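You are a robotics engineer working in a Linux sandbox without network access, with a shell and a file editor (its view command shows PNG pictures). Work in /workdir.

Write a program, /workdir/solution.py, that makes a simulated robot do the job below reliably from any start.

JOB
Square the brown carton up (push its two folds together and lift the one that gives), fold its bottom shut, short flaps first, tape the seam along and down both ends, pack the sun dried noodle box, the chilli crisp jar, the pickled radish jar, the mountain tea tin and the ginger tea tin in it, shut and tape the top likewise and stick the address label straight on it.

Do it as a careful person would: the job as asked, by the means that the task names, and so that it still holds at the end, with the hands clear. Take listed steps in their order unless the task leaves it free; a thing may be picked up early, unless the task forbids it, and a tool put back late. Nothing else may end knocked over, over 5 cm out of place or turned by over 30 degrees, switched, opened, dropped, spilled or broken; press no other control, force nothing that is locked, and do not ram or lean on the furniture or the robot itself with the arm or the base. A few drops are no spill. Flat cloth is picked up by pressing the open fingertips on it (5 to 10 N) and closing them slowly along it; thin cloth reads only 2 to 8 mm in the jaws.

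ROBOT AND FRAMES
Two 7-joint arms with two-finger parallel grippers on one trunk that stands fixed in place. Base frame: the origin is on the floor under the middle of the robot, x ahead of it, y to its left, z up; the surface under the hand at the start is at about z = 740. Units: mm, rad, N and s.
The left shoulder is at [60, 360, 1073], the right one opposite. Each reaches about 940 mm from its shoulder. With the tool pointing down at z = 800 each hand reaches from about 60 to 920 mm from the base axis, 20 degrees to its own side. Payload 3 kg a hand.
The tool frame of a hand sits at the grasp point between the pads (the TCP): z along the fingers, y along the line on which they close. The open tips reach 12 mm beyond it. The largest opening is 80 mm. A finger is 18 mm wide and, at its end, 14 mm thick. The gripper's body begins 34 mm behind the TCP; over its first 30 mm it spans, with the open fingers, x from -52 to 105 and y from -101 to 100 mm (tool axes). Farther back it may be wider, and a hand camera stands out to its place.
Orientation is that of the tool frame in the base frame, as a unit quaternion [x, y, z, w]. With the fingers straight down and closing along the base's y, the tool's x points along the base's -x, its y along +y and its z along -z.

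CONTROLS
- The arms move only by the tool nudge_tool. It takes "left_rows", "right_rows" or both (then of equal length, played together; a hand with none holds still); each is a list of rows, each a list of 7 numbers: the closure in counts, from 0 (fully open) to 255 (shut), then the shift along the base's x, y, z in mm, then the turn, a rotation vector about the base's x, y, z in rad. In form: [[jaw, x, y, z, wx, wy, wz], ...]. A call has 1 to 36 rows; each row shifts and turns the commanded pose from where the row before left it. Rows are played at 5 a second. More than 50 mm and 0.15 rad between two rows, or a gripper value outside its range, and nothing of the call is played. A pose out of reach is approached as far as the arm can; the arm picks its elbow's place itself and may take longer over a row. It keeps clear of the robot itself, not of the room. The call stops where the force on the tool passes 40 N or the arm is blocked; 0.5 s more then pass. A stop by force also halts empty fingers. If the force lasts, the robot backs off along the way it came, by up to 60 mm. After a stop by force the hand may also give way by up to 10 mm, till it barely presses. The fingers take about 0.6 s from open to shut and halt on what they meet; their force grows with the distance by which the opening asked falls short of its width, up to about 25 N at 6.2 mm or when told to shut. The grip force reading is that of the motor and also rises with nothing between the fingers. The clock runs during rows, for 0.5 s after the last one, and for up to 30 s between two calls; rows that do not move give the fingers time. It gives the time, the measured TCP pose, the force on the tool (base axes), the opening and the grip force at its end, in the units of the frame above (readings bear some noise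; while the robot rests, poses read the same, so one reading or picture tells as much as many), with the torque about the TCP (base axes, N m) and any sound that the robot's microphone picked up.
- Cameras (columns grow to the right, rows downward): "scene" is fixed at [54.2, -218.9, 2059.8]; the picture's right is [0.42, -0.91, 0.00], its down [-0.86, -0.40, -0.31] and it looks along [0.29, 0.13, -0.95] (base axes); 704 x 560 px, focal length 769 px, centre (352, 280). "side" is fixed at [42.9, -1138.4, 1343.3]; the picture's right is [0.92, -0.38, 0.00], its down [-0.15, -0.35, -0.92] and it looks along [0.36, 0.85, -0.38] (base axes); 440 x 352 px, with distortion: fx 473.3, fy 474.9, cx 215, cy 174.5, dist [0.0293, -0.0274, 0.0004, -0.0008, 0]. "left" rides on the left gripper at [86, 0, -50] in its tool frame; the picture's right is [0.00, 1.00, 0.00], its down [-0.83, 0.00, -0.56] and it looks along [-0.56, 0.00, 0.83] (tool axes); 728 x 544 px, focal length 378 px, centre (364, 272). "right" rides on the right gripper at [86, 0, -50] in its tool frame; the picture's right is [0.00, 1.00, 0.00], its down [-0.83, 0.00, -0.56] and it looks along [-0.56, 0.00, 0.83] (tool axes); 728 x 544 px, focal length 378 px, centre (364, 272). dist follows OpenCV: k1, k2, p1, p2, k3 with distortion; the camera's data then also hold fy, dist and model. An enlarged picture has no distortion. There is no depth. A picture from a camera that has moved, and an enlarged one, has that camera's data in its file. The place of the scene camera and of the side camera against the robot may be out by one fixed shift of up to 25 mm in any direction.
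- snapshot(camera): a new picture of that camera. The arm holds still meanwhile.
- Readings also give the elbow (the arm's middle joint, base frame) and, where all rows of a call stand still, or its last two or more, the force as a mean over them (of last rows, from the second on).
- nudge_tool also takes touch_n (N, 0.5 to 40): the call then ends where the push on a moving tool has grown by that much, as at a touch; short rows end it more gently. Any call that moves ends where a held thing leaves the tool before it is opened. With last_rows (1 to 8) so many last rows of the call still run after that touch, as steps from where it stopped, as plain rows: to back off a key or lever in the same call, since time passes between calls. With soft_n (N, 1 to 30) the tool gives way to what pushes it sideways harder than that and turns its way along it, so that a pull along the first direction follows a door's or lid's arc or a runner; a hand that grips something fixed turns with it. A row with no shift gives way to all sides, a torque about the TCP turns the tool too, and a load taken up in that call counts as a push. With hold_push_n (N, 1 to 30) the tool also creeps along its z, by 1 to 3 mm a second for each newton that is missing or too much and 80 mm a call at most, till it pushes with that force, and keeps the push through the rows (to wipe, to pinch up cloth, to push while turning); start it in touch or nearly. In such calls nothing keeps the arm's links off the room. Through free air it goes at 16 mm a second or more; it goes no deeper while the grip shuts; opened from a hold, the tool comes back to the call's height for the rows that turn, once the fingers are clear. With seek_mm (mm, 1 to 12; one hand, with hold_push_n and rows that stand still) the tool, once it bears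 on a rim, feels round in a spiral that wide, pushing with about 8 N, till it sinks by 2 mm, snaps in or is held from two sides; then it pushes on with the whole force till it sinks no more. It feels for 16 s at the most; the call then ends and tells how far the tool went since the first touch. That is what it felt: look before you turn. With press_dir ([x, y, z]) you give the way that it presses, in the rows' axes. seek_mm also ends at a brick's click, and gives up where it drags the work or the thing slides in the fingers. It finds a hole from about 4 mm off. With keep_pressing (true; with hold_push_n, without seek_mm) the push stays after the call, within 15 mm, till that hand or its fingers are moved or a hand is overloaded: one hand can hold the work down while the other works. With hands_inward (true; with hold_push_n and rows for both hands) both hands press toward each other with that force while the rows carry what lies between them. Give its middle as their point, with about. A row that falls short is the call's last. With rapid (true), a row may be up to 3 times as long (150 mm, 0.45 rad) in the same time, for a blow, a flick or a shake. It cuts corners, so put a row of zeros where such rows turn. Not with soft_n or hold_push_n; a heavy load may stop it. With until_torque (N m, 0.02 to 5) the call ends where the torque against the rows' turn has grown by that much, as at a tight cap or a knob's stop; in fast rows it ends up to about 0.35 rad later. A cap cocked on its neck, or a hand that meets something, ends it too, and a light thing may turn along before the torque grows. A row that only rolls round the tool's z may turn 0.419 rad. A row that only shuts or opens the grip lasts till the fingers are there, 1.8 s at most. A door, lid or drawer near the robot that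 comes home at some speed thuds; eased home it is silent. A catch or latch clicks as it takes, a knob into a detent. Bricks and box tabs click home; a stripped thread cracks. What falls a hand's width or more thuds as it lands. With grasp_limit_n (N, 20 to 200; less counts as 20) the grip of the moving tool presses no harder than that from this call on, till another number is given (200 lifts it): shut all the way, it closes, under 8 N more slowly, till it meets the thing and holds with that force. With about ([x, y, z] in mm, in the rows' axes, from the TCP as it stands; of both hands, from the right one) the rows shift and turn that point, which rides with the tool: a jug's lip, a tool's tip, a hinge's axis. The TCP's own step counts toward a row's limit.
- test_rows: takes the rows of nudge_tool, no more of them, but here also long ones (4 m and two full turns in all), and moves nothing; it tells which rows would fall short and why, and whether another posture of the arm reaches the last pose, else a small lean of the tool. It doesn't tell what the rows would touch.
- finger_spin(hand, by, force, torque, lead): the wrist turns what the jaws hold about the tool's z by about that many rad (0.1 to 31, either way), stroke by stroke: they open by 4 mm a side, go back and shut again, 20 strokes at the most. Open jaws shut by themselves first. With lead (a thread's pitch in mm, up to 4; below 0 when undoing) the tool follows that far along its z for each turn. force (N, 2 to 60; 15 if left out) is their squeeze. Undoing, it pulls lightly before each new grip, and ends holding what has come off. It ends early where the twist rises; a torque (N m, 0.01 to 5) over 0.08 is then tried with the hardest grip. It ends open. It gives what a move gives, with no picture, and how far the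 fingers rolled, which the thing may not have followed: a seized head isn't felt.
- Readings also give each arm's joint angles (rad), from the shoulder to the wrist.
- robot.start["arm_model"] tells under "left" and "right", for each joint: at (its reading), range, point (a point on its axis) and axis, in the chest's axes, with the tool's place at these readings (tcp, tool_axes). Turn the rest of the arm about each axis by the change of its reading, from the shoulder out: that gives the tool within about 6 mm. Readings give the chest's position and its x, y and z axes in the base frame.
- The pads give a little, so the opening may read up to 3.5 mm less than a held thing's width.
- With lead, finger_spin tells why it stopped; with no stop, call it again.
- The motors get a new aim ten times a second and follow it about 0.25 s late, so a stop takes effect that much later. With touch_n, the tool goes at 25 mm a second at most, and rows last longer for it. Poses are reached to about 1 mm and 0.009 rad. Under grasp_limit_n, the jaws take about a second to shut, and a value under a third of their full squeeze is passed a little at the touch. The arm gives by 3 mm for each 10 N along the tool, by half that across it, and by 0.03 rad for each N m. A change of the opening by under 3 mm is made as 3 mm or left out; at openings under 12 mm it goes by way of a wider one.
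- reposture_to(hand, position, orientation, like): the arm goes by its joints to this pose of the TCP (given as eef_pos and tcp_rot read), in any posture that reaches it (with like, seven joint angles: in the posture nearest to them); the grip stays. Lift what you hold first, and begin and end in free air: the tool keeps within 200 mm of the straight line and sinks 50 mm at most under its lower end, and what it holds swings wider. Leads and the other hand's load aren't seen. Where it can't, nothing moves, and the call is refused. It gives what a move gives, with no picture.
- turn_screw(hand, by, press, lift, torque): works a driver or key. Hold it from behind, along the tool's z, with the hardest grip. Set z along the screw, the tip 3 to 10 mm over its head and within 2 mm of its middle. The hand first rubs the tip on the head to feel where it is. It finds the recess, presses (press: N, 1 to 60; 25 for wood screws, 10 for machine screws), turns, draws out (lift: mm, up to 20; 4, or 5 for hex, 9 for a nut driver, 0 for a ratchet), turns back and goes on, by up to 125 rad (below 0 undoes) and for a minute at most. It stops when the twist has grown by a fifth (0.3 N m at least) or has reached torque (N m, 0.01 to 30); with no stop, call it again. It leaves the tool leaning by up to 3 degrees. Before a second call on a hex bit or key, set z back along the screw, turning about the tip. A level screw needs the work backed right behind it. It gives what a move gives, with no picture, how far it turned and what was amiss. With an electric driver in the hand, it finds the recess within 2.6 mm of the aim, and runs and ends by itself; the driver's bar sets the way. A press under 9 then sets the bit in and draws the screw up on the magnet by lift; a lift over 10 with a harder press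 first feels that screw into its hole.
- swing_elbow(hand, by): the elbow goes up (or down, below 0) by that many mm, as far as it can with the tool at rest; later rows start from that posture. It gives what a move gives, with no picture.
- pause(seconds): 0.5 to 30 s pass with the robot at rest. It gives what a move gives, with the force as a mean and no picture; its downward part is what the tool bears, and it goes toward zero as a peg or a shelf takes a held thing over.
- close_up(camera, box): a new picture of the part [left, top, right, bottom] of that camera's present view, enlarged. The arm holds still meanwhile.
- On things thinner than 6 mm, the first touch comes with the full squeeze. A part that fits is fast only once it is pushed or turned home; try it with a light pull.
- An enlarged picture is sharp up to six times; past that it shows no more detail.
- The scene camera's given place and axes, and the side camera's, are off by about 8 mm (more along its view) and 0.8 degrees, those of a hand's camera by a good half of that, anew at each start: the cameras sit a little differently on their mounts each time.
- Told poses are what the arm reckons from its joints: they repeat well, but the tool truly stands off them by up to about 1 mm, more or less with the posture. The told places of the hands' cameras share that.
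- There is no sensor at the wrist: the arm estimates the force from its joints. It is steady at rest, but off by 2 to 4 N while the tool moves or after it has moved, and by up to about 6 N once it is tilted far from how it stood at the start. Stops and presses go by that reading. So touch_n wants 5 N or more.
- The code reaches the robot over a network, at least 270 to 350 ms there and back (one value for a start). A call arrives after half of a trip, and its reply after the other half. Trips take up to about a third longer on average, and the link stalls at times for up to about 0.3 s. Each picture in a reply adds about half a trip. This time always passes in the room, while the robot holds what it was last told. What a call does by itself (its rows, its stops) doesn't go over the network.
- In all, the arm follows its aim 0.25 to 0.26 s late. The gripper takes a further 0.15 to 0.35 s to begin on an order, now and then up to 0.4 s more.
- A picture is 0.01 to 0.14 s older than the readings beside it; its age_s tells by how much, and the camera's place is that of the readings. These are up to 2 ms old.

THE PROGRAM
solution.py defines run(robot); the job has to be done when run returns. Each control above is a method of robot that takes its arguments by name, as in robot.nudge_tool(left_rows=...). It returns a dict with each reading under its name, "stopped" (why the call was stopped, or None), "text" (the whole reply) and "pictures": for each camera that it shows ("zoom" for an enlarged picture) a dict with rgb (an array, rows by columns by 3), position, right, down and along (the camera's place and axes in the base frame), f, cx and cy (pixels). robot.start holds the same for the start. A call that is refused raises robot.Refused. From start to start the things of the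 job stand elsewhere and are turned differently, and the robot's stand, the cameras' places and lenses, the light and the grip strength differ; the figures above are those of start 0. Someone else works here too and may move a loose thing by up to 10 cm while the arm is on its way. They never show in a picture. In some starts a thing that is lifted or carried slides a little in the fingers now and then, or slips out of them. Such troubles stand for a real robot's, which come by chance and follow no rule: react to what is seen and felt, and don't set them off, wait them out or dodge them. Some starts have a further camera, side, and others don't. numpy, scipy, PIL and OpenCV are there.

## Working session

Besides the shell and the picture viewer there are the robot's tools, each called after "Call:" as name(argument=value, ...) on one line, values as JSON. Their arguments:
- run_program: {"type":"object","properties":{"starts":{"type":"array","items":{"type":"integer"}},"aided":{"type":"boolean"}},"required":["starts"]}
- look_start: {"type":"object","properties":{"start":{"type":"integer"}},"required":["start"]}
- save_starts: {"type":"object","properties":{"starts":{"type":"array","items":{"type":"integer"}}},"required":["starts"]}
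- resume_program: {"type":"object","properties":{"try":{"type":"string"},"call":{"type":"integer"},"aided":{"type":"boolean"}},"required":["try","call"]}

Start 0 reads:
t: 0.0
left_eef_pos: [640.9, 212.8, 1068.5]
left_tcp_rot: [0.0, 1.0, 0.0, 0.0]
left_force: [0.0, 0.0, 0.0]
left_ft_torque: [0.0, 0.0, 0.0]
left_grip_width: 80.0
left_gripper_force: 0.0
left_joint angles: [0.171, 0.157, 0.082, 1.874, -0.014, 1.11, 0.258]
left_elbow: [188.0, 330.8, 1372.3]
right_eef_pos: [522.9, -227.5, 1020.8]
right_tcp_rot: [0.0, 1.0, 0.0, 0.0]
right_force: [0.0, 0.0, 0.0]
right_ft_torque: [0.0, 0.0, 0.0]
right_grip_width: 80.0
right_gripper_force: 0.0
right_joint angles: [0.19, -0.136, 0.087, 2.363, 0.016, 0.913, 0.267]
right_elbow: [96.9, -346.0, 1396.9]
chest position: [-0.0, -0.1, 1073.1]
chest axes: [[1.0, 0.0, 0.0], [0.0, 1.0, 0.0], [0.0, 0.0, 1.0]]
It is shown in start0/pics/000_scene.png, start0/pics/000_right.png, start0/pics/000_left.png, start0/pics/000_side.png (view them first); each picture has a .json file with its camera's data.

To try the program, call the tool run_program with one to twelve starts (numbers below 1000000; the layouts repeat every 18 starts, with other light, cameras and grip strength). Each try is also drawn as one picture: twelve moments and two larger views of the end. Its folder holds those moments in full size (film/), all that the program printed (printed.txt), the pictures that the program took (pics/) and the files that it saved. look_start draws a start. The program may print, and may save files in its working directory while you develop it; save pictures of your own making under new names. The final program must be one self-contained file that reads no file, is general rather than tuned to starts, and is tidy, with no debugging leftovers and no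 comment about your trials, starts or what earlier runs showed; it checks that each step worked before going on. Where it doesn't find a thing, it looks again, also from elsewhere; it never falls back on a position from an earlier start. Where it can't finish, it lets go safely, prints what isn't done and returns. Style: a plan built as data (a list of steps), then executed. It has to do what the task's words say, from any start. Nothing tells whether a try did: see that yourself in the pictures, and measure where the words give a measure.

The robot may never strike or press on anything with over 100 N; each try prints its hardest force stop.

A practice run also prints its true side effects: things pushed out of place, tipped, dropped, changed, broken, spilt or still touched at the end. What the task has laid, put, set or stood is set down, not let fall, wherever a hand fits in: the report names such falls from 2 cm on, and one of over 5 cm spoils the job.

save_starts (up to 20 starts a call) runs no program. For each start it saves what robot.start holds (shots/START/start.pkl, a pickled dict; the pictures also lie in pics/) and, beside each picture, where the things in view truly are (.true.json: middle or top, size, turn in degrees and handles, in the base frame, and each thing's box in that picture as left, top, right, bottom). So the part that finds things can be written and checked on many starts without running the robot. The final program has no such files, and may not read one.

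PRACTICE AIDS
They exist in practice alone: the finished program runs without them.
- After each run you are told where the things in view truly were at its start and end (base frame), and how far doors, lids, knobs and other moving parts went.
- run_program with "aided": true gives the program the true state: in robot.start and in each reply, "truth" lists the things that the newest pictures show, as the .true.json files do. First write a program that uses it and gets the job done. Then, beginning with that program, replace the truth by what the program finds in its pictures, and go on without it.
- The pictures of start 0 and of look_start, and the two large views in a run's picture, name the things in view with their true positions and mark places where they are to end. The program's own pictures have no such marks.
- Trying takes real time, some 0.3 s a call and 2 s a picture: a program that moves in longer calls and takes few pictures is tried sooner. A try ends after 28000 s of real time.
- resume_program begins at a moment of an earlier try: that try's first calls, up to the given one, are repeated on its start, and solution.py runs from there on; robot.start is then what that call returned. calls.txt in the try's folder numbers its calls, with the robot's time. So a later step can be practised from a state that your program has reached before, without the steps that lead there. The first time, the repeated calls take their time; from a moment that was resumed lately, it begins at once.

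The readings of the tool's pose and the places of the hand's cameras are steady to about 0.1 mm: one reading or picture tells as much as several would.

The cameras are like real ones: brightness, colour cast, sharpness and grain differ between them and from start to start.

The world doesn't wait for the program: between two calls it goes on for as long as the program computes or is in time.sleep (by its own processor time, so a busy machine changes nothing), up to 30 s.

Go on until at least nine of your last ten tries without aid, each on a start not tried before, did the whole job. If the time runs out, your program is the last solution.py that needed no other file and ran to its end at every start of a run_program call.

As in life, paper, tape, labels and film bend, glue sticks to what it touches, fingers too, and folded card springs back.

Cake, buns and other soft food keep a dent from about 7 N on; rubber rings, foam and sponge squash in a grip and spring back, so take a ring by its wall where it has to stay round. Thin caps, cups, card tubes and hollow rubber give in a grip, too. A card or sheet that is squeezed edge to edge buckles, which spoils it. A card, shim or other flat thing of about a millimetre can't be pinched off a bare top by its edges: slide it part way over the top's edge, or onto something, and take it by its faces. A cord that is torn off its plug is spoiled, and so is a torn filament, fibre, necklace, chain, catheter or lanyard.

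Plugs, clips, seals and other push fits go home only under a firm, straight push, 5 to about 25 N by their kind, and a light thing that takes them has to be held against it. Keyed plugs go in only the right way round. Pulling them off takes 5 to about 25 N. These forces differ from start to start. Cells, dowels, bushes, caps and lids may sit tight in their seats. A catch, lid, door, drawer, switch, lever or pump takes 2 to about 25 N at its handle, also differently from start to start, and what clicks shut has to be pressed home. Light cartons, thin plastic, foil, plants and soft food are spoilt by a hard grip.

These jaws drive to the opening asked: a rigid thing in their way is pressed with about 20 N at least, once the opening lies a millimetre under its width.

```bash
cd /workdir; ls -laR . | head -50; for f in start0/pics/*.json; do echo $f; cat $f; echo; done; nproc; free -g; python3 -c "import cv2, scipy, numpy; print(cv2.__version__, scipy.__version__, numpy.__version__)"
```

```text
.:
total 16
drwxr-xr-x  4 agent agent 4096 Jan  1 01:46 .
drwxr-xr-x 22 root  root  4096 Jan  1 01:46 ..
drwxr-xr-x  2 agent agent 4096 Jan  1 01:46 pics
drwxr-xr-x  3 agent agent 4096 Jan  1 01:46 start0

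./pics:
total 8
drwxr-xr-x 2 agent agent 4096 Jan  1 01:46 .
drwxr-xr-x 4 agent agent 4096 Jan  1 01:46 ..

./start0:
total 12
drwxr-xr-x 3 agent agent 4096 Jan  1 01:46 .
drwxr-xr-x 4 agent agent 4096 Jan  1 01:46 ..
drwxr-xr-x 2 agent agent 4096 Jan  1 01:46 pics

./start0/pics:
total 1908
drwxr-xr-x 2 agent agent   4096 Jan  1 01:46 .
drwxr-xr-x 3 agent agent   4096 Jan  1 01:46 ..
-rw-r--r-- 1 agent agent    190 Jan  1  1970 000_left.json
-rw-r--r-- 1 agent agent 575721 Jan  1  1970 000_left.png
-rw-r--r-- 1 agent agent    192 Jan  1  1970 000_right.json
-rw-r--r-- 1 agent agent 578044 Jan  1  1970 000_right.png
-rw-r--r-- 1 agent agent    196 Jan  1  1970 000_scene.json
-rw-r--r-- 1 agent agent 529320 Jan  1  1970 000_scene.png
-rw-r--r-- 1 agent agent    274 Jan  1  1970 000_side.json
-rw-r--r-- 1 agent agent 234648 Jan  1  1970 000_side.png
start0/pics/000_left.json
{"position": [555.0, 213.6, 1118.7], "right": [0.001, 1.0, 0.0012], "down": [0.827, -0.0015, 0.5622], "along": [0.5622, 0.0005, -0.827], "f": 377.6, "cx": 364.0, "cy": 272.0, "age_s": 0.037}
start0/pics/000_right.json
{"position": [437.0, -226.9, 1072.2], "right": [0.0004, 1.0, 0.001], "down": [0.8268, -0.001, 0.5624], "along": [0.5624, 0.0007, -0.8268], "f": 377.6, "cx": 364.0, "cy": 272.0, "age_s": 0.038}
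start0/pics/000_scene.json
{"position": [54.2, -218.9, 2059.8], "right": [0.4162, -0.9093, 0.0], "down": [-0.8633, -0.3952, -0.3139], "along": [0.2854, 0.1307, -0.9494], "f": 769.3, "cx": 352.0, "cy": 280.0, "age_s": 0.031}
start0/pics/000_side.json
{"position": [42.9, -1138.4, 1343.3], "right": [0.9231, -0.3847, 0.0], "down": [-0.147, -0.3528, -0.9241], "along": [0.3555, 0.853, -0.3822], "f": 473.3, "cx": 215.0, "cy": 174.5, "fy": 474.9, "dist": [0.0293, -0.0274, 0.0004, -0.0008, 0], "model": "radial", "age_s": 0.038}
2
               total        used        free      shared  buff/cache   available
Mem:               3           0           3           0           0           3
Swap:              0           0           0
4.12.0 1.16.1 2.3.5
```

View /workdir/start0/pics/000_scene.png

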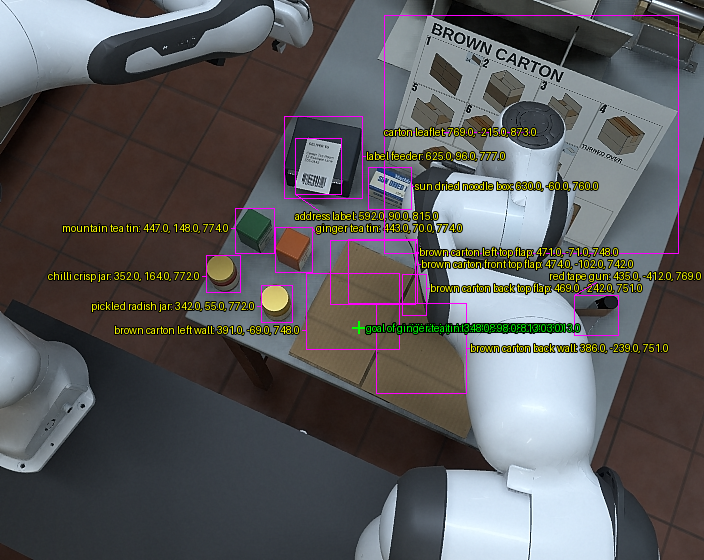

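View /workdir/start0/pics/000_right.png

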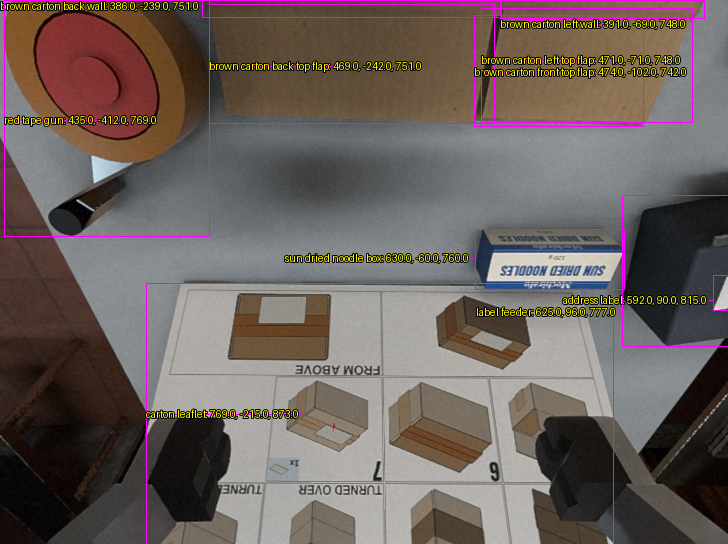

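View /workdir/start0/pics/000_left.png

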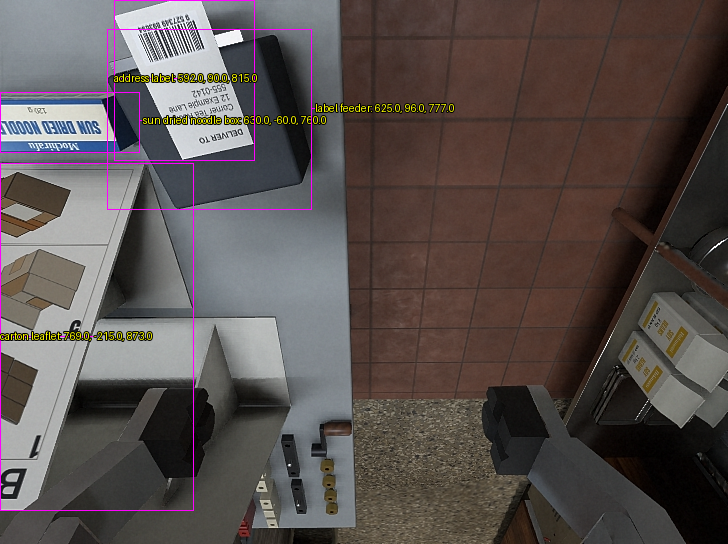

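View /workdir/start0/pics/000_side.png

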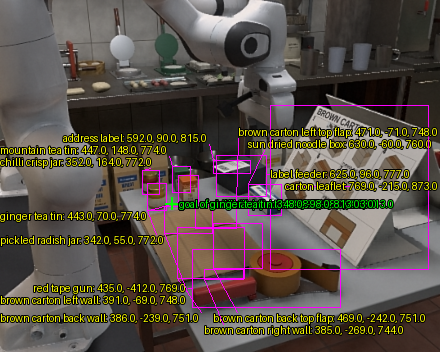

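Call:
save_starts(starts=[0,1,2,3,4,5,6,7,8,9,10,11,12,13,14,15,16,17])

```text
shots/0: start.pkl, pics/000_scene.true.json, pics/000_right.true.json, pics/000_left.true.json, pics/000_side.true.json
shots/1: start.pkl, pics/000_scene.true.json, pics/000_right.true.json, pics/000_left.true.json, pics/000_side.true.json
shots/2: start.pkl, pics/000_scene.true.json, pics/000_right.true.json, pics/000_left.true.json, pics/000_side.true.json
shots/3: start.pkl, pics/000_scene.true.json, pics/000_right.true.json, pics/000_left.true.json, pics/000_side.true.json
shots/4: start.pkl, pics/000_scene.true.json, pics/000_right.true.json, pics/000_left.true.json, pics/000_side.true.json
shots/5: start.pkl, pics/000_scene.true.json, pics/000_right.true.json, pics/000_left.true.json, pics/000_side.true.json
shots/6: start.pkl, pics/000_scene.true.json, pics/000_right.true.json, pics/000_left.true.json, pics/000_side.true.json
shots/7: start.pkl, pics/000_scene.true.json, pics/000_right.true.json, pics/000_left.true.json, pics/000_side.true.json
shots/8: start.pkl, pics/000_scene.true.json, pics/000_right.true.json, pics/000_left.true.json, pics/000_side.true.json
shots/9: start.pkl, pics/000_scene.true.json, pics/000_right.true.json, pics/000_left.true.json, pics/000_side.true.json
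shots/10: start.pkl, pics/000_scene.true.json, pics/000_right.true.json, pics/000_left.true.json, pics/000_side.true.json
shots/11: start.pkl, pics/000_scene.true.json, pics/000_right.true.json, pics/000_left.true.json, pics/000_side.true.json
shots/12: start.pkl, pics/000_scene.true.json, pics/000_right.true.json, pics/000_left.true.json, pics/000_side.true.json
shots/13: start.pkl, pics/000_scene.true.json, pics/000_right.true.json, pics/000_left.true.json, pics/000_side.true.json
shots/14: start.pkl, pics/000_scene.true.json, pics/000_right.true.json, pics/000_left.true.json, pics/000_side.true.json
shots/15: start.pkl, pics/000_scene.true.json, pics/000_right.true.json, pics/000_left.true.json, pics/000_side.true.json
shots/16: start.pkl, pics/000_scene.true.json, pics/000_right.true.json, pics/000_left.true.json, pics/000_side.true.json
shots/17: start.pkl, pics/000_scene.true.json, pics/000_right.true.json, pics/000_left.true.json, pics/000_side.true.json
```

```bash
cd /workdir; ls shots/0 shots/0/pics; python3 - <<'E'
import json,pickle
for c in ['scene','right','left','side']:
    print(c)
    d=json.load(open(f'shots/0/pics/000_{c}.true.json'))
    if isinstance(d,list):
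        for t in d: print('  ',t)
    else: print(d)
s=pickle.load(open('shots/0/start.pkl','rb'))
for k,v in s.items():
    if k!='pictures': print(k,':',v)
E
```

```text
shots/0:
pics
start.pkl

shots/0/pics:
000_left.json
000_left.png
000_left.true.json
000_right.json
000_right.png
000_right.true.json
000_scene.json
000_scene.png
000_scene.true.json
000_side.json
000_side.png
000_side.true.json
scene
{'time_s': 0.0, 'things': [{'name': 'sun dried noodle box', 'centre': [630.0, -60.0, 760.0], 'size': [116.0, 44.0, 40.0], 'yaw': -90.0, 'tilt': 0, 'foot_top_z': [740.0, 780.0], 'box': [368, 167, 411, 209]}, {'name': 'brown carton inside', 'top': [348.0, -98.0, 813.0], 'size': [188.0, 128.0], 'yaw': -92.0}, {'name': 'chilli crisp jar', 'centre': [352.0, 164.0, 772.0], 'size': [50.0, 50.0, 64.0], 'yaw': -162.0, 'tilt': 0, 'foot_top_z': [740.0, 804.0], 'box': [206, 255, 240, 292]}, {'name': 'pickled radish jar', 'centre': [342.0, 55.0, 772.0], 'size': [50.0, 50.0, 64.0], 'yaw': -111.0, 'tilt': 0, 'foot_top_z': [740.0, 804.0], 'box': [261, 285, 292, 322]}, {'name': 'mountain tea tin', 'centre': [447.0, 148.0, 774.0], 'size': [47.0, 47.0, 68.0], 'yaw': 173.0, 'tilt': 0, 'foot_top_z': [740.0, 808.0], 'box': [235, 208, 274, 253]}, {'name': 'ginger tea tin', 'centre': [443.0, 70.0, 774.0], 'size': [47.0, 47.0, 68.0], 'yaw': 177.0, 'tilt': 0, 'foot_top_z': [740.0, 808.0], 'box': [275, 227, 312, 272]}, {'name': 'address label', 'centre': [592.0, 90.0, 815.0], 'size': [62.0, 100.0, 0.0], 'yaw': -78.0, 'tilt': 0, 'foot_top_z': [814.0, 816.0], 'box': [295, 138, 341, 194]}, {'name': 'brown carton back top flap', 'centre': [469.0, -242.0, 751.0], 'handles': [[497.0, -242.0, 751.0]], 'moves': 'turns', 'axis': [0.03, 1.0, 0.0], 'pivot': [434.0, -240.0, 751.0], 'now': 0.0, 'shut_open': [90.0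, 0.0], 'box': [402, 274, 426, 315]}, {'name': 'brown carton back wall', 'centre': [386.0, -239.0, 751.0], 'moves': 'turns', 'axis': [-1.0, 0.03, 0.0], 'pivot': [383.0, -339.0, 749.0], 'now': 178.0, 'shut_open': [90.0, 0.0], 'box': [376, 303, 466, 393]}, {'name': 'brown carton front top flap', 'centre': [474.0, -102.0, 742.0], 'handles': [[501.0, -103.0, 742.0]], 'moves': 'turns', 'axis': [-0.03, -1.0, 0.0], 'pivot': [438.0, -101.0, 742.0], 'now': 0.0, 'shut_open': [90.0, 0.0], 'box': [348, 239, 417, 303]}, {'name': 'carton leaflet', 'centre': [769.0, -215.0, 873.0], 'size': [420.0, 193.0, 265.0], 'yaw': -91.0, 'tilt': 0, 'foot_top_z': [740.0, 1005.0], 'box': [384, 15, 678, 253]}, {'name': 'brown carton right wall', 'centre': [385.0, -269.0, 744.0], 'moves': 'turns', 'axis': [-1.0, 0.03, 0.0], 'pivot': [387.0, -199.0, 743.0], 'now': 2.0, 'shut_open': [90.0, 0.0]}, {'name': 'label feeder', 'centre': [625.0, 96.0, 777.0], 'size': [120.0, 118.0, 75.0], 'yaw': -78.0, 'tilt': 0, 'foot_top_z': [740.0, 815.0], 'box': [284, 116, 362, 198]}, {'name': 'red tape gun', 'centre': [435.0, -412.0, 769.0], 'size': [307.0, 125.0, 58.0], 'yaw': -3.0, 'tilt': 0, 'foot_top_z': [740.0, 798.0], 'handles': [[341.0, -423.0, 769.0]], 'box': [574, 295, 618, 335]}, {'name': 'brown carton left top flap', 'centre': [471.0, -71.0, 748.0], 'handles': [[498.0, -72.0, 748.0]], 'moves': 'turns', 'axis': [0.03, 1.0, -0.03], 'pivot': [435.0, -70.0, 748.0], 'now': 0.0, 'shut_open': [90.0, 0.0], 'box': [330, 240, 415, 304]}, {'name': 'brown carton left wall', 'centre': [391.0, -69.0, 748.0], 'moves': 'turns', 'axis': [-1.0, 0.03, 0.0], 'pivot': [389.0, -139.0, 749.0], 'now': 2.0, 'shut_open': [90.0, 0.0], 'box': [306, 273, 399, 349]}]}
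right
{'time_s': 0.0, 'things': [{'name': 'sun dried noodle box', 'centre': [630.0, -60.0, 760.0], 'size': [116.0, 44.0, 40.0], 'yaw': -90.0, 'tilt': 0, 'foot_top_z': [740.0, 780.0], 'box': [475, 229, 624, 289]}, {'name': 'brown carton inside', 'top': [348.0, -98.0, 813.0], 'size': [188.0, 128.0], 'yaw': -92.0}, {'name': 'chilli crisp jar', 'centre': [352.0, 164.0, 772.0], 'size': [50.0, 50.0, 64.0], 'yaw': -162.0, 'tilt': 0, 'foot_top_z': [740.0, 804.0]}, {'name': 'pickled radish jar', 'centre': [342.0, 55.0, 772.0], 'size': [50.0, 50.0, 64.0], 'yaw': -111.0, 'tilt': 0, 'foot_top_z': [740.0, 804.0]}, {'name': 'mountain tea tin', 'centre': [447.0, 148.0, 774.0], 'size': [47.0, 47.0, 68.0], 'yaw': 173.0, 'tilt': 0, 'foot_top_z': [740.0, 808.0]}, {'name': 'ginger tea tin', 'centre': [443.0, 70.0, 774.0], 'size': [47.0, 47.0, 68.0], 'yaw': 177.0, 'tilt': 0, 'foot_top_z': [740.0, 808.0]}, {'name': 'address label', 'centre': [592.0, 90.0, 815.0], 'size': [62.0, 100.0, 0.0], 'yaw': -78.0, 'tilt': 0, 'foot_top_z': [814.0, 816.0], 'box': [713, 275, 728, 310]}, {'name': 'brown carton back top flap', 'centre': [469.0, -242.0, 751.0], 'handles': [[497.0, -242.0, 751.0]], 'moves': 'turns', 'axis': [0.03, 1.0, 0.0], 'pivot': [434.0, -240.0, 751.0], 'now': 0.0, 'shut_open': [90.0, 0.0], 'box': [209, 4, 494, 123]}, {'name': 'brown carton back wall', 'centre': [386.0, -239.0, 751.0], 'moves': 'turns', 'axis': [-1.0, 0.03, 0.0], 'pivot': [383.0, -339.0, 749.0], 'now': 178.0, 'shut_open': [90.0, 0.0], 'box': [202, 0, 501, 17]}, {'name': 'brown carton front top flap', 'centre': [474.0, -102.0, 742.0], 'handles': [[501.0, -103.0, 742.0]], 'moves': 'turns', 'axis': [-0.03, -1.0, 0.0], 'pivot': [438.0, -101.0, 742.0], 'now': 0.0, 'shut_open': [90.0, 0.0], 'box': [474, 15, 643, 126]}, {'name':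 'carton leaflet', 'centre': [769.0, -215.0, 873.0], 'size': [420.0, 193.0, 265.0], 'yaw': -91.0, 'tilt': 0, 'foot_top_z': [740.0, 1005.0], 'box': [146, 283, 613, 544]}, {'name': 'brown carton right wall', 'centre': [385.0, -269.0, 744.0], 'moves': 'turns', 'axis': [-1.0, 0.03, 0.0], 'pivot': [387.0, -199.0, 743.0], 'now': 2.0, 'shut_open': [90.0, 0.0]}, {'name': 'label feeder', 'centre': [625.0, 96.0, 777.0], 'size': [120.0, 118.0, 75.0], 'yaw': -78.0, 'tilt': 0, 'foot_top_z': [740.0, 815.0], 'box': [622, 195, 728, 346]}, {'name': 'red tape gun', 'centre': [435.0, -412.0, 769.0], 'size': [307.0, 125.0, 58.0], 'yaw': -3.0, 'tilt': 0, 'foot_top_z': [740.0, 798.0], 'handles': [[341.0, -423.0, 769.0]], 'box': [4, 0, 209, 236]}, {'name': 'brown carton left top flap', 'centre': [471.0, -71.0, 748.0], 'handles': [[498.0, -72.0, 748.0]], 'moves': 'turns', 'axis': [0.03, 1.0, -0.03], 'pivot': [435.0, -70.0, 748.0], 'now': 0.0, 'shut_open': [90.0, 0.0], 'box': [481, 8, 692, 122]}, {'name': 'brown carton left wall', 'centre': [391.0, -69.0, 748.0], 'moves': 'turns', 'axis': [-1.0, 0.03, 0.0], 'pivot': [389.0, -139.0, 749.0], 'now': 2.0, 'shut_open': [90.0, 0.0], 'box': [500, 0, 704, 18]}]}
left
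{'time_s': 0.0, 'things': [{'name': 'sun dried noodle box', 'centre': [630.0, -60.0, 760.0], 'size': [116.0, 44.0, 40.0], 'yaw': -90.0, 'tilt': 0, 'foot_top_z': [740.0, 780.0], 'box': [0, 92, 139, 152]}, {'name': 'brown carton inside', 'top': [348.0, -98.0, 813.0], 'size': [188.0, 128.0], 'yaw': -92.0}, {'name': 'chilli crisp jar', 'centre': [352.0, 164.0, 772.0], 'size': [50.0, 50.0, 64.0], 'yaw': -162.0, 'tilt': 0, 'foot_top_z': [740.0, 804.0]}, {'name': 'pickled radish jar', 'centre': [342.0, 55.0, 772.0], 'size': [50.0, 50.0, 64.0], 'yaw': -111.0, 'tilt': 0, 'foot_top_z': [740.0, 804.0]}, {'name': 'mountain tea tin', 'centre': [447.0, 148.0, 774.0], 'size': [47.0, 47.0, 68.0], 'yaw': 173.0, 'tilt': 0, 'foot_top_z': [740.0, 808.0]}, {'name': 'ginger tea tin', 'centre': [443.0, 70.0, 774.0], 'size': [47.0, 47.0, 68.0], 'yaw': 177.0, 'tilt': 0, 'foot_top_z': [740.0, 808.0]}, {'name': 'address label', 'centre': [592.0, 90.0, 815.0], 'size': [62.0, 100.0, 0.0], 'yaw': -78.0, 'tilt': 0, 'foot_top_z': [814.0, 816.0], 'box': [114, 0, 254, 160]}, {'name': 'brown carton back top flap', 'centre': [469.0, -242.0, 751.0], 'handles': [[497.0, -242.0, 751.0]], 'moves': 'turns', 'axis': [0.03, 1.0, 0.0], 'pivot': [434.0, -240.0, 751.0], 'now': 0.0, 'shut_open': [90.0, 0.0]}, {'name': 'brown carton back wall', 'centre': [386.0, -239.0, 751.0], 'moves': 'turns', 'axis': [-1.0, 0.03, 0.0], 'pivot': [383.0, -339.0, 749.0], 'now': 178.0, 'shut_open': [90.0, 0.0]}, {'name': 'brown carton front top flap', 'centre': [474.0, -102.0, 742.0], 'handles': [[501.0, -103.0, 742.0]], 'moves': 'turns', 'axis': [-0.03, -1.0, 0.0], 'pivot': [438.0, -101.0, 742.0], 'now': 0.0, 'shut_open': [90.0, 0.0]}, {'name': 'carton leaflet', 'centre': [769.0, -215.0, 873.0], 'size': [420.0, 193.0, 265.0], 'yaw': -91.0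, 'tilt': 0, 'foot_top_z': [740.0, 1005.0], 'box': [0, 163, 193, 510]}, {'name': 'brown carton right wall', 'centre': [385.0, -269.0, 744.0], 'moves': 'turns', 'axis': [-1.0, 0.03, 0.0], 'pivot': [387.0, -199.0, 743.0], 'now': 2.0, 'shut_open': [90.0, 0.0]}, {'name': 'label feeder', 'centre': [625.0, 96.0, 777.0], 'size': [120.0, 118.0, 75.0], 'yaw': -78.0, 'tilt': 0, 'foot_top_z': [740.0, 815.0], 'box': [107, 29, 311, 209]}, {'name': 'red tape gun', 'centre': [435.0, -412.0, 769.0], 'size': [307.0, 125.0, 58.0], 'yaw': -3.0, 'tilt': 0, 'foot_top_z': [740.0, 798.0], 'handles': [[341.0, -423.0, 769.0]]}, {'name': 'brown carton left top flap', 'centre': [471.0, -71.0, 748.0], 'handles': [[498.0, -72.0, 748.0]], 'moves': 'turns', 'axis': [0.03, 1.0, -0.03], 'pivot': [435.0, -70.0, 748.0], 'now': 0.0, 'shut_open': [90.0, 0.0]}, {'name': 'brown carton left wall', 'centre': [391.0, -69.0, 748.0], 'moves': 'turns', 'axis': [-1.0, 0.03, 0.0], 'pivot': [389.0, -139.0, 749.0], 'now': 2.0, 'shut_open': [90.0, 0.0]}]}
side
{'time_s': 0.0, 'things': [{'name': 'sun dried noodle box', 'centre': [630.0, -60.0, 760.0], 'size': [116.0, 44.0, 40.0], 'yaw': -90.0, 'tilt': 0, 'foot_top_z': [740.0, 780.0], 'box': [248, 184, 281, 215]}, {'name': 'brown carton inside', 'top': [348.0, -98.0, 813.0], 'size': [188.0, 128.0], 'yaw': -92.0}, {'name': 'chilli crisp jar', 'centre': [352.0, 164.0, 772.0], 'size': [50.0, 50.0, 64.0], 'yaw': -162.0, 'tilt': 0, 'foot_top_z': [740.0, 804.0], 'box': [142, 170, 159, 194]}, {'name': 'pickled radish jar', 'centre': [342.0, 55.0, 772.0], 'size': [50.0, 50.0, 64.0], 'yaw': -111.0, 'tilt': 0, 'foot_top_z': [740.0, 804.0], 'box': [147, 183, 166, 210]}, {'name': 'mountain tea tin', 'centre': [447.0, 148.0, 774.0], 'size': [47.0, 47.0, 68.0], 'yaw': 173.0, 'tilt': 0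, 'foot_top_z': [740.0, 808.0], 'box': [172, 166, 190, 192]}, {'name': 'ginger tea tin', 'centre': [443.0, 70.0, 774.0], 'size': [47.0, 47.0, 68.0], 'yaw': 177.0, 'tilt': 0, 'foot_top_z': [740.0, 808.0], 'box': [178, 175, 198, 202]}, {'name': 'address label', 'centre': [592.0, 90.0, 815.0], 'size': [62.0, 100.0, 0.0], 'yaw': -78.0, 'tilt': 0, 'foot_top_z': [814.0, 816.0], 'box': [213, 160, 250, 173]}, {'name': 'brown carton back top flap', 'centre': [469.0, -242.0, 751.0], 'handles': [[497.0, -242.0, 751.0]], 'moves': 'turns', 'axis': [0.03, 1.0, 0.0], 'pivot': [434.0, -240.0, 751.0], 'now': 0.0, 'shut_open': [90.0, 0.0], 'box': [213, 223, 262, 268]}, {'name': 'brown carton back wall', 'centre': [386.0, -239.0, 751.0], 'moves': 'turns', 'axis': [-1.0, 0.03, 0.0], 'pivot': [383.0, -339.0, 749.0], 'now': 178.0, 'shut_open': [90.0, 0.0], 'box': [177, 227, 244, 278]}, {'name': 'brown carton front top flap', 'centre': [474.0, -102.0, 742.0], 'handles': [[501.0, -103.0, 742.0]], 'moves': 'turns', 'axis': [-0.03, -1.0, 0.0], 'pivot': [438.0, -101.0, 742.0], 'now': 0.0, 'shut_open': [90.0, 0.0]}, {'name': 'carton leaflet', 'centre': [769.0, -215.0, 873.0], 'size': [420.0, 193.0, 265.0], 'yaw': -91.0, 'tilt': 0, 'foot_top_z': [740.0, 1005.0], 'box': [270, 105, 428, 269]}, {'name': 'brown carton right wall', 'centre': [385.0, -269.0, 744.0], 'moves': 'turns', 'axis': [-1.0, 0.03, 0.0], 'pivot': [387.0, -199.0, 743.0], 'now': 2.0, 'shut_open': [90.0, 0.0], 'box': [204, 269, 243, 279]}, {'name': 'label feeder', 'centre': [625.0, 96.0, 777.0], 'size': [120.0, 118.0, 75.0], 'yaw': -78.0, 'tilt': 0, 'foot_top_z': [740.0, 815.0], 'box': [216, 155, 266, 196]}, {'name': 'red tape gun', 'centre': [435.0, -412.0, 769.0], 'size': [307.0, 125.0, 58.0], 'yaw': -3.0, 'tilt': 0, 'foot_top_z': [740.0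, 798.0], 'handles': [[341.0, -423.0, 769.0]], 'box': [192, 249, 340, 307]}, {'name': 'brown carton left top flap', 'centre': [471.0, -71.0, 748.0], 'handles': [[498.0, -72.0, 748.0]], 'moves': 'turns', 'axis': [0.03, 1.0, -0.03], 'pivot': [435.0, -70.0, 748.0], 'now': 0.0, 'shut_open': [90.0, 0.0], 'box': [195, 203, 236, 228]}, {'name': 'brown carton left wall', 'centre': [391.0, -69.0, 748.0], 'moves': 'turns', 'axis': [-1.0, 0.03, 0.0], 'pivot': [389.0, -139.0, 749.0], 'now': 2.0, 'shut_open': [90.0, 0.0], 'box': [164, 206, 212, 233]}]}
stopped : None
text : t: 0.0
left_eef_pos: [640.9, 212.8, 1068.5]
left_tcp_rot: [0.0, 1.0, 0.0, 0.0]
left_force: [0.0, 0.0, 0.0]
left_ft_torque: [0.0, 0.0, 0.0]
left_grip_width: 80.0
left_gripper_force: 0.0
left_joint angles: [0.171, 0.157, 0.082, 1.874, -0.014, 1.11, 0.258]
left_elbow: [188.0, 330.8, 1372.3]
right_eef_pos: [522.9, -227.5, 1020.8]
right_tcp_rot: [0.0, 1.0, 0.0, 0.0]
right_force: [0.0, 0.0, 0.0]
right_ft_torque: [0.0, 0.0, 0.0]
right_grip_width: 80.0
right_gripper_force: 0.0
right_joint angles: [0.19, -0.136, 0.087, 2.363, 0.016, 0.913, 0.267]
right_elbow: [96.9, -346.0, 1396.9]
chest position: [-0.0, -0.1, 1073.1]
chest axes: [[1.0, 0.0, 0.0], [0.0, 1.0, 0.0], [0.0, 0.0, 1.0]]
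t : 0.0
left_eef_pos : [640.9, 212.8, 1068.5]
left_tcp_rot : [0.0, 1.0, 0.0, 0.0]
left_force : [0.0, 0.0, 0.0]
left_ft_torque : [0.0, 0.0, 0.0]
left_grip_width : 80.0
left_gripper_force : 0.0
left_joint angles : [0.171, 0.157, 0.082, 1.874, -0.014, 1.11, 0.258]
left_elbow : [188.0, 330.8, 1372.3]
right_eef_pos : [522.9, -227.5, 1020.8]
right_tcp_rot : [0.0, 1.0, 0.0, 0.0]
right_force : [0.0, 0.0, 0.0]
right_ft_torque : [0.0, 0.0, 0.0]
right_grip_width : 80.0
right_gripper_force : 0.0
right_joint angles : [0.19, -0.136, 0.087, 2.363, 0.016, 0.913, 0.267]
right_elbow : [96.9, -346.0, 1396.9]
chest position : [-0.0, -0.1, 1073.1]
chest axes : [[1.0, 0.0, 0.0], [0.0, 1.0, 0.0], [0.0, 0.0, 1.0]]
arm_model : {'left': {'at': [0.17104, 0.15708, 0.08151, 1.87501, -0.01431, 1.11055, 0.25761], 'range': [[-2.86234, 2.86234], [-1.72788, 1.72788], [-2.86234, 2.86234], [0.10472, 3.03687], [-2.86234, 2.86234], [-0.57596, 3.12414], [-3.64774, 2.07694]], 'point': [[60.0, 360.0, 0.0], [60.0, 360.0, 0.0], [108.7, 351.6, 312.1], [187.6, 331.1, 299.3], [555.9, 235.2, 202.4], [555.9, 235.2, 202.4], [641.0, 212.7, 95.4]], 'axis': [[0.0, 0.0, -1.0], [0.1703, 0.9854, 0.0], [-0.1541, 0.0266, -0.9877], [0.249, 0.9684, -0.0127], [-0.8661, 0.2285, 0.4446], [0.2551, 0.9669, 0.0], [0.0005, -0.0001, 1.0]], 'slides': [False, False, False, False, False, False, False], 'tcp': [640.9, 212.8, -4.6], 'tool_axes': [[-1.0, 0.0003, 0.0005], [0.0003, 1.0, 0.0001], [-0.0005, 0.0001, -1.0]]}, 'right': {'at': [0.19007, -0.13579, 0.08709, 2.36352, 0.01501, 0.91351, 0.26721], 'range': [[-2.86234, 2.86234], [-1.72788, 1.72788], [-2.86234, 2.86234], [0.10472, 3.03687], [-2.86234, 2.86234], [-0.57596, 3.12414], [-3.64774, 2.07694]], 'point': [[60.0, -360.0, 0.0], [60.0, -360.0, 0.0], [18.0, -368.1, 313.1], [96.6, -345.6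, 324.2], [438.1, -250.9, 154.8], [438.1, -250.9, 154.8], [522.9, -227.6, 47.8]], 'axis': [[0.0, 0.0, 1.0], [-0.1889, 0.982, 0.0], [-0.1329, -0.0256, 0.9908], [-0.2729, 0.962, -0.0118], [0.7634, 0.2091, -0.6111], [-0.2641, 0.9645, 0.0001], [-0.0002, 0.0, -1.0]], 'slides': [False, False, False, False, False, False, False], 'tcp': [522.9, -227.6, -52.2], 'tool_axes': [[-1.0, 0.0, 0.0002], [0.0, 1.0, 0.0], [-0.0002, 0.0, -1.0]]}}
```

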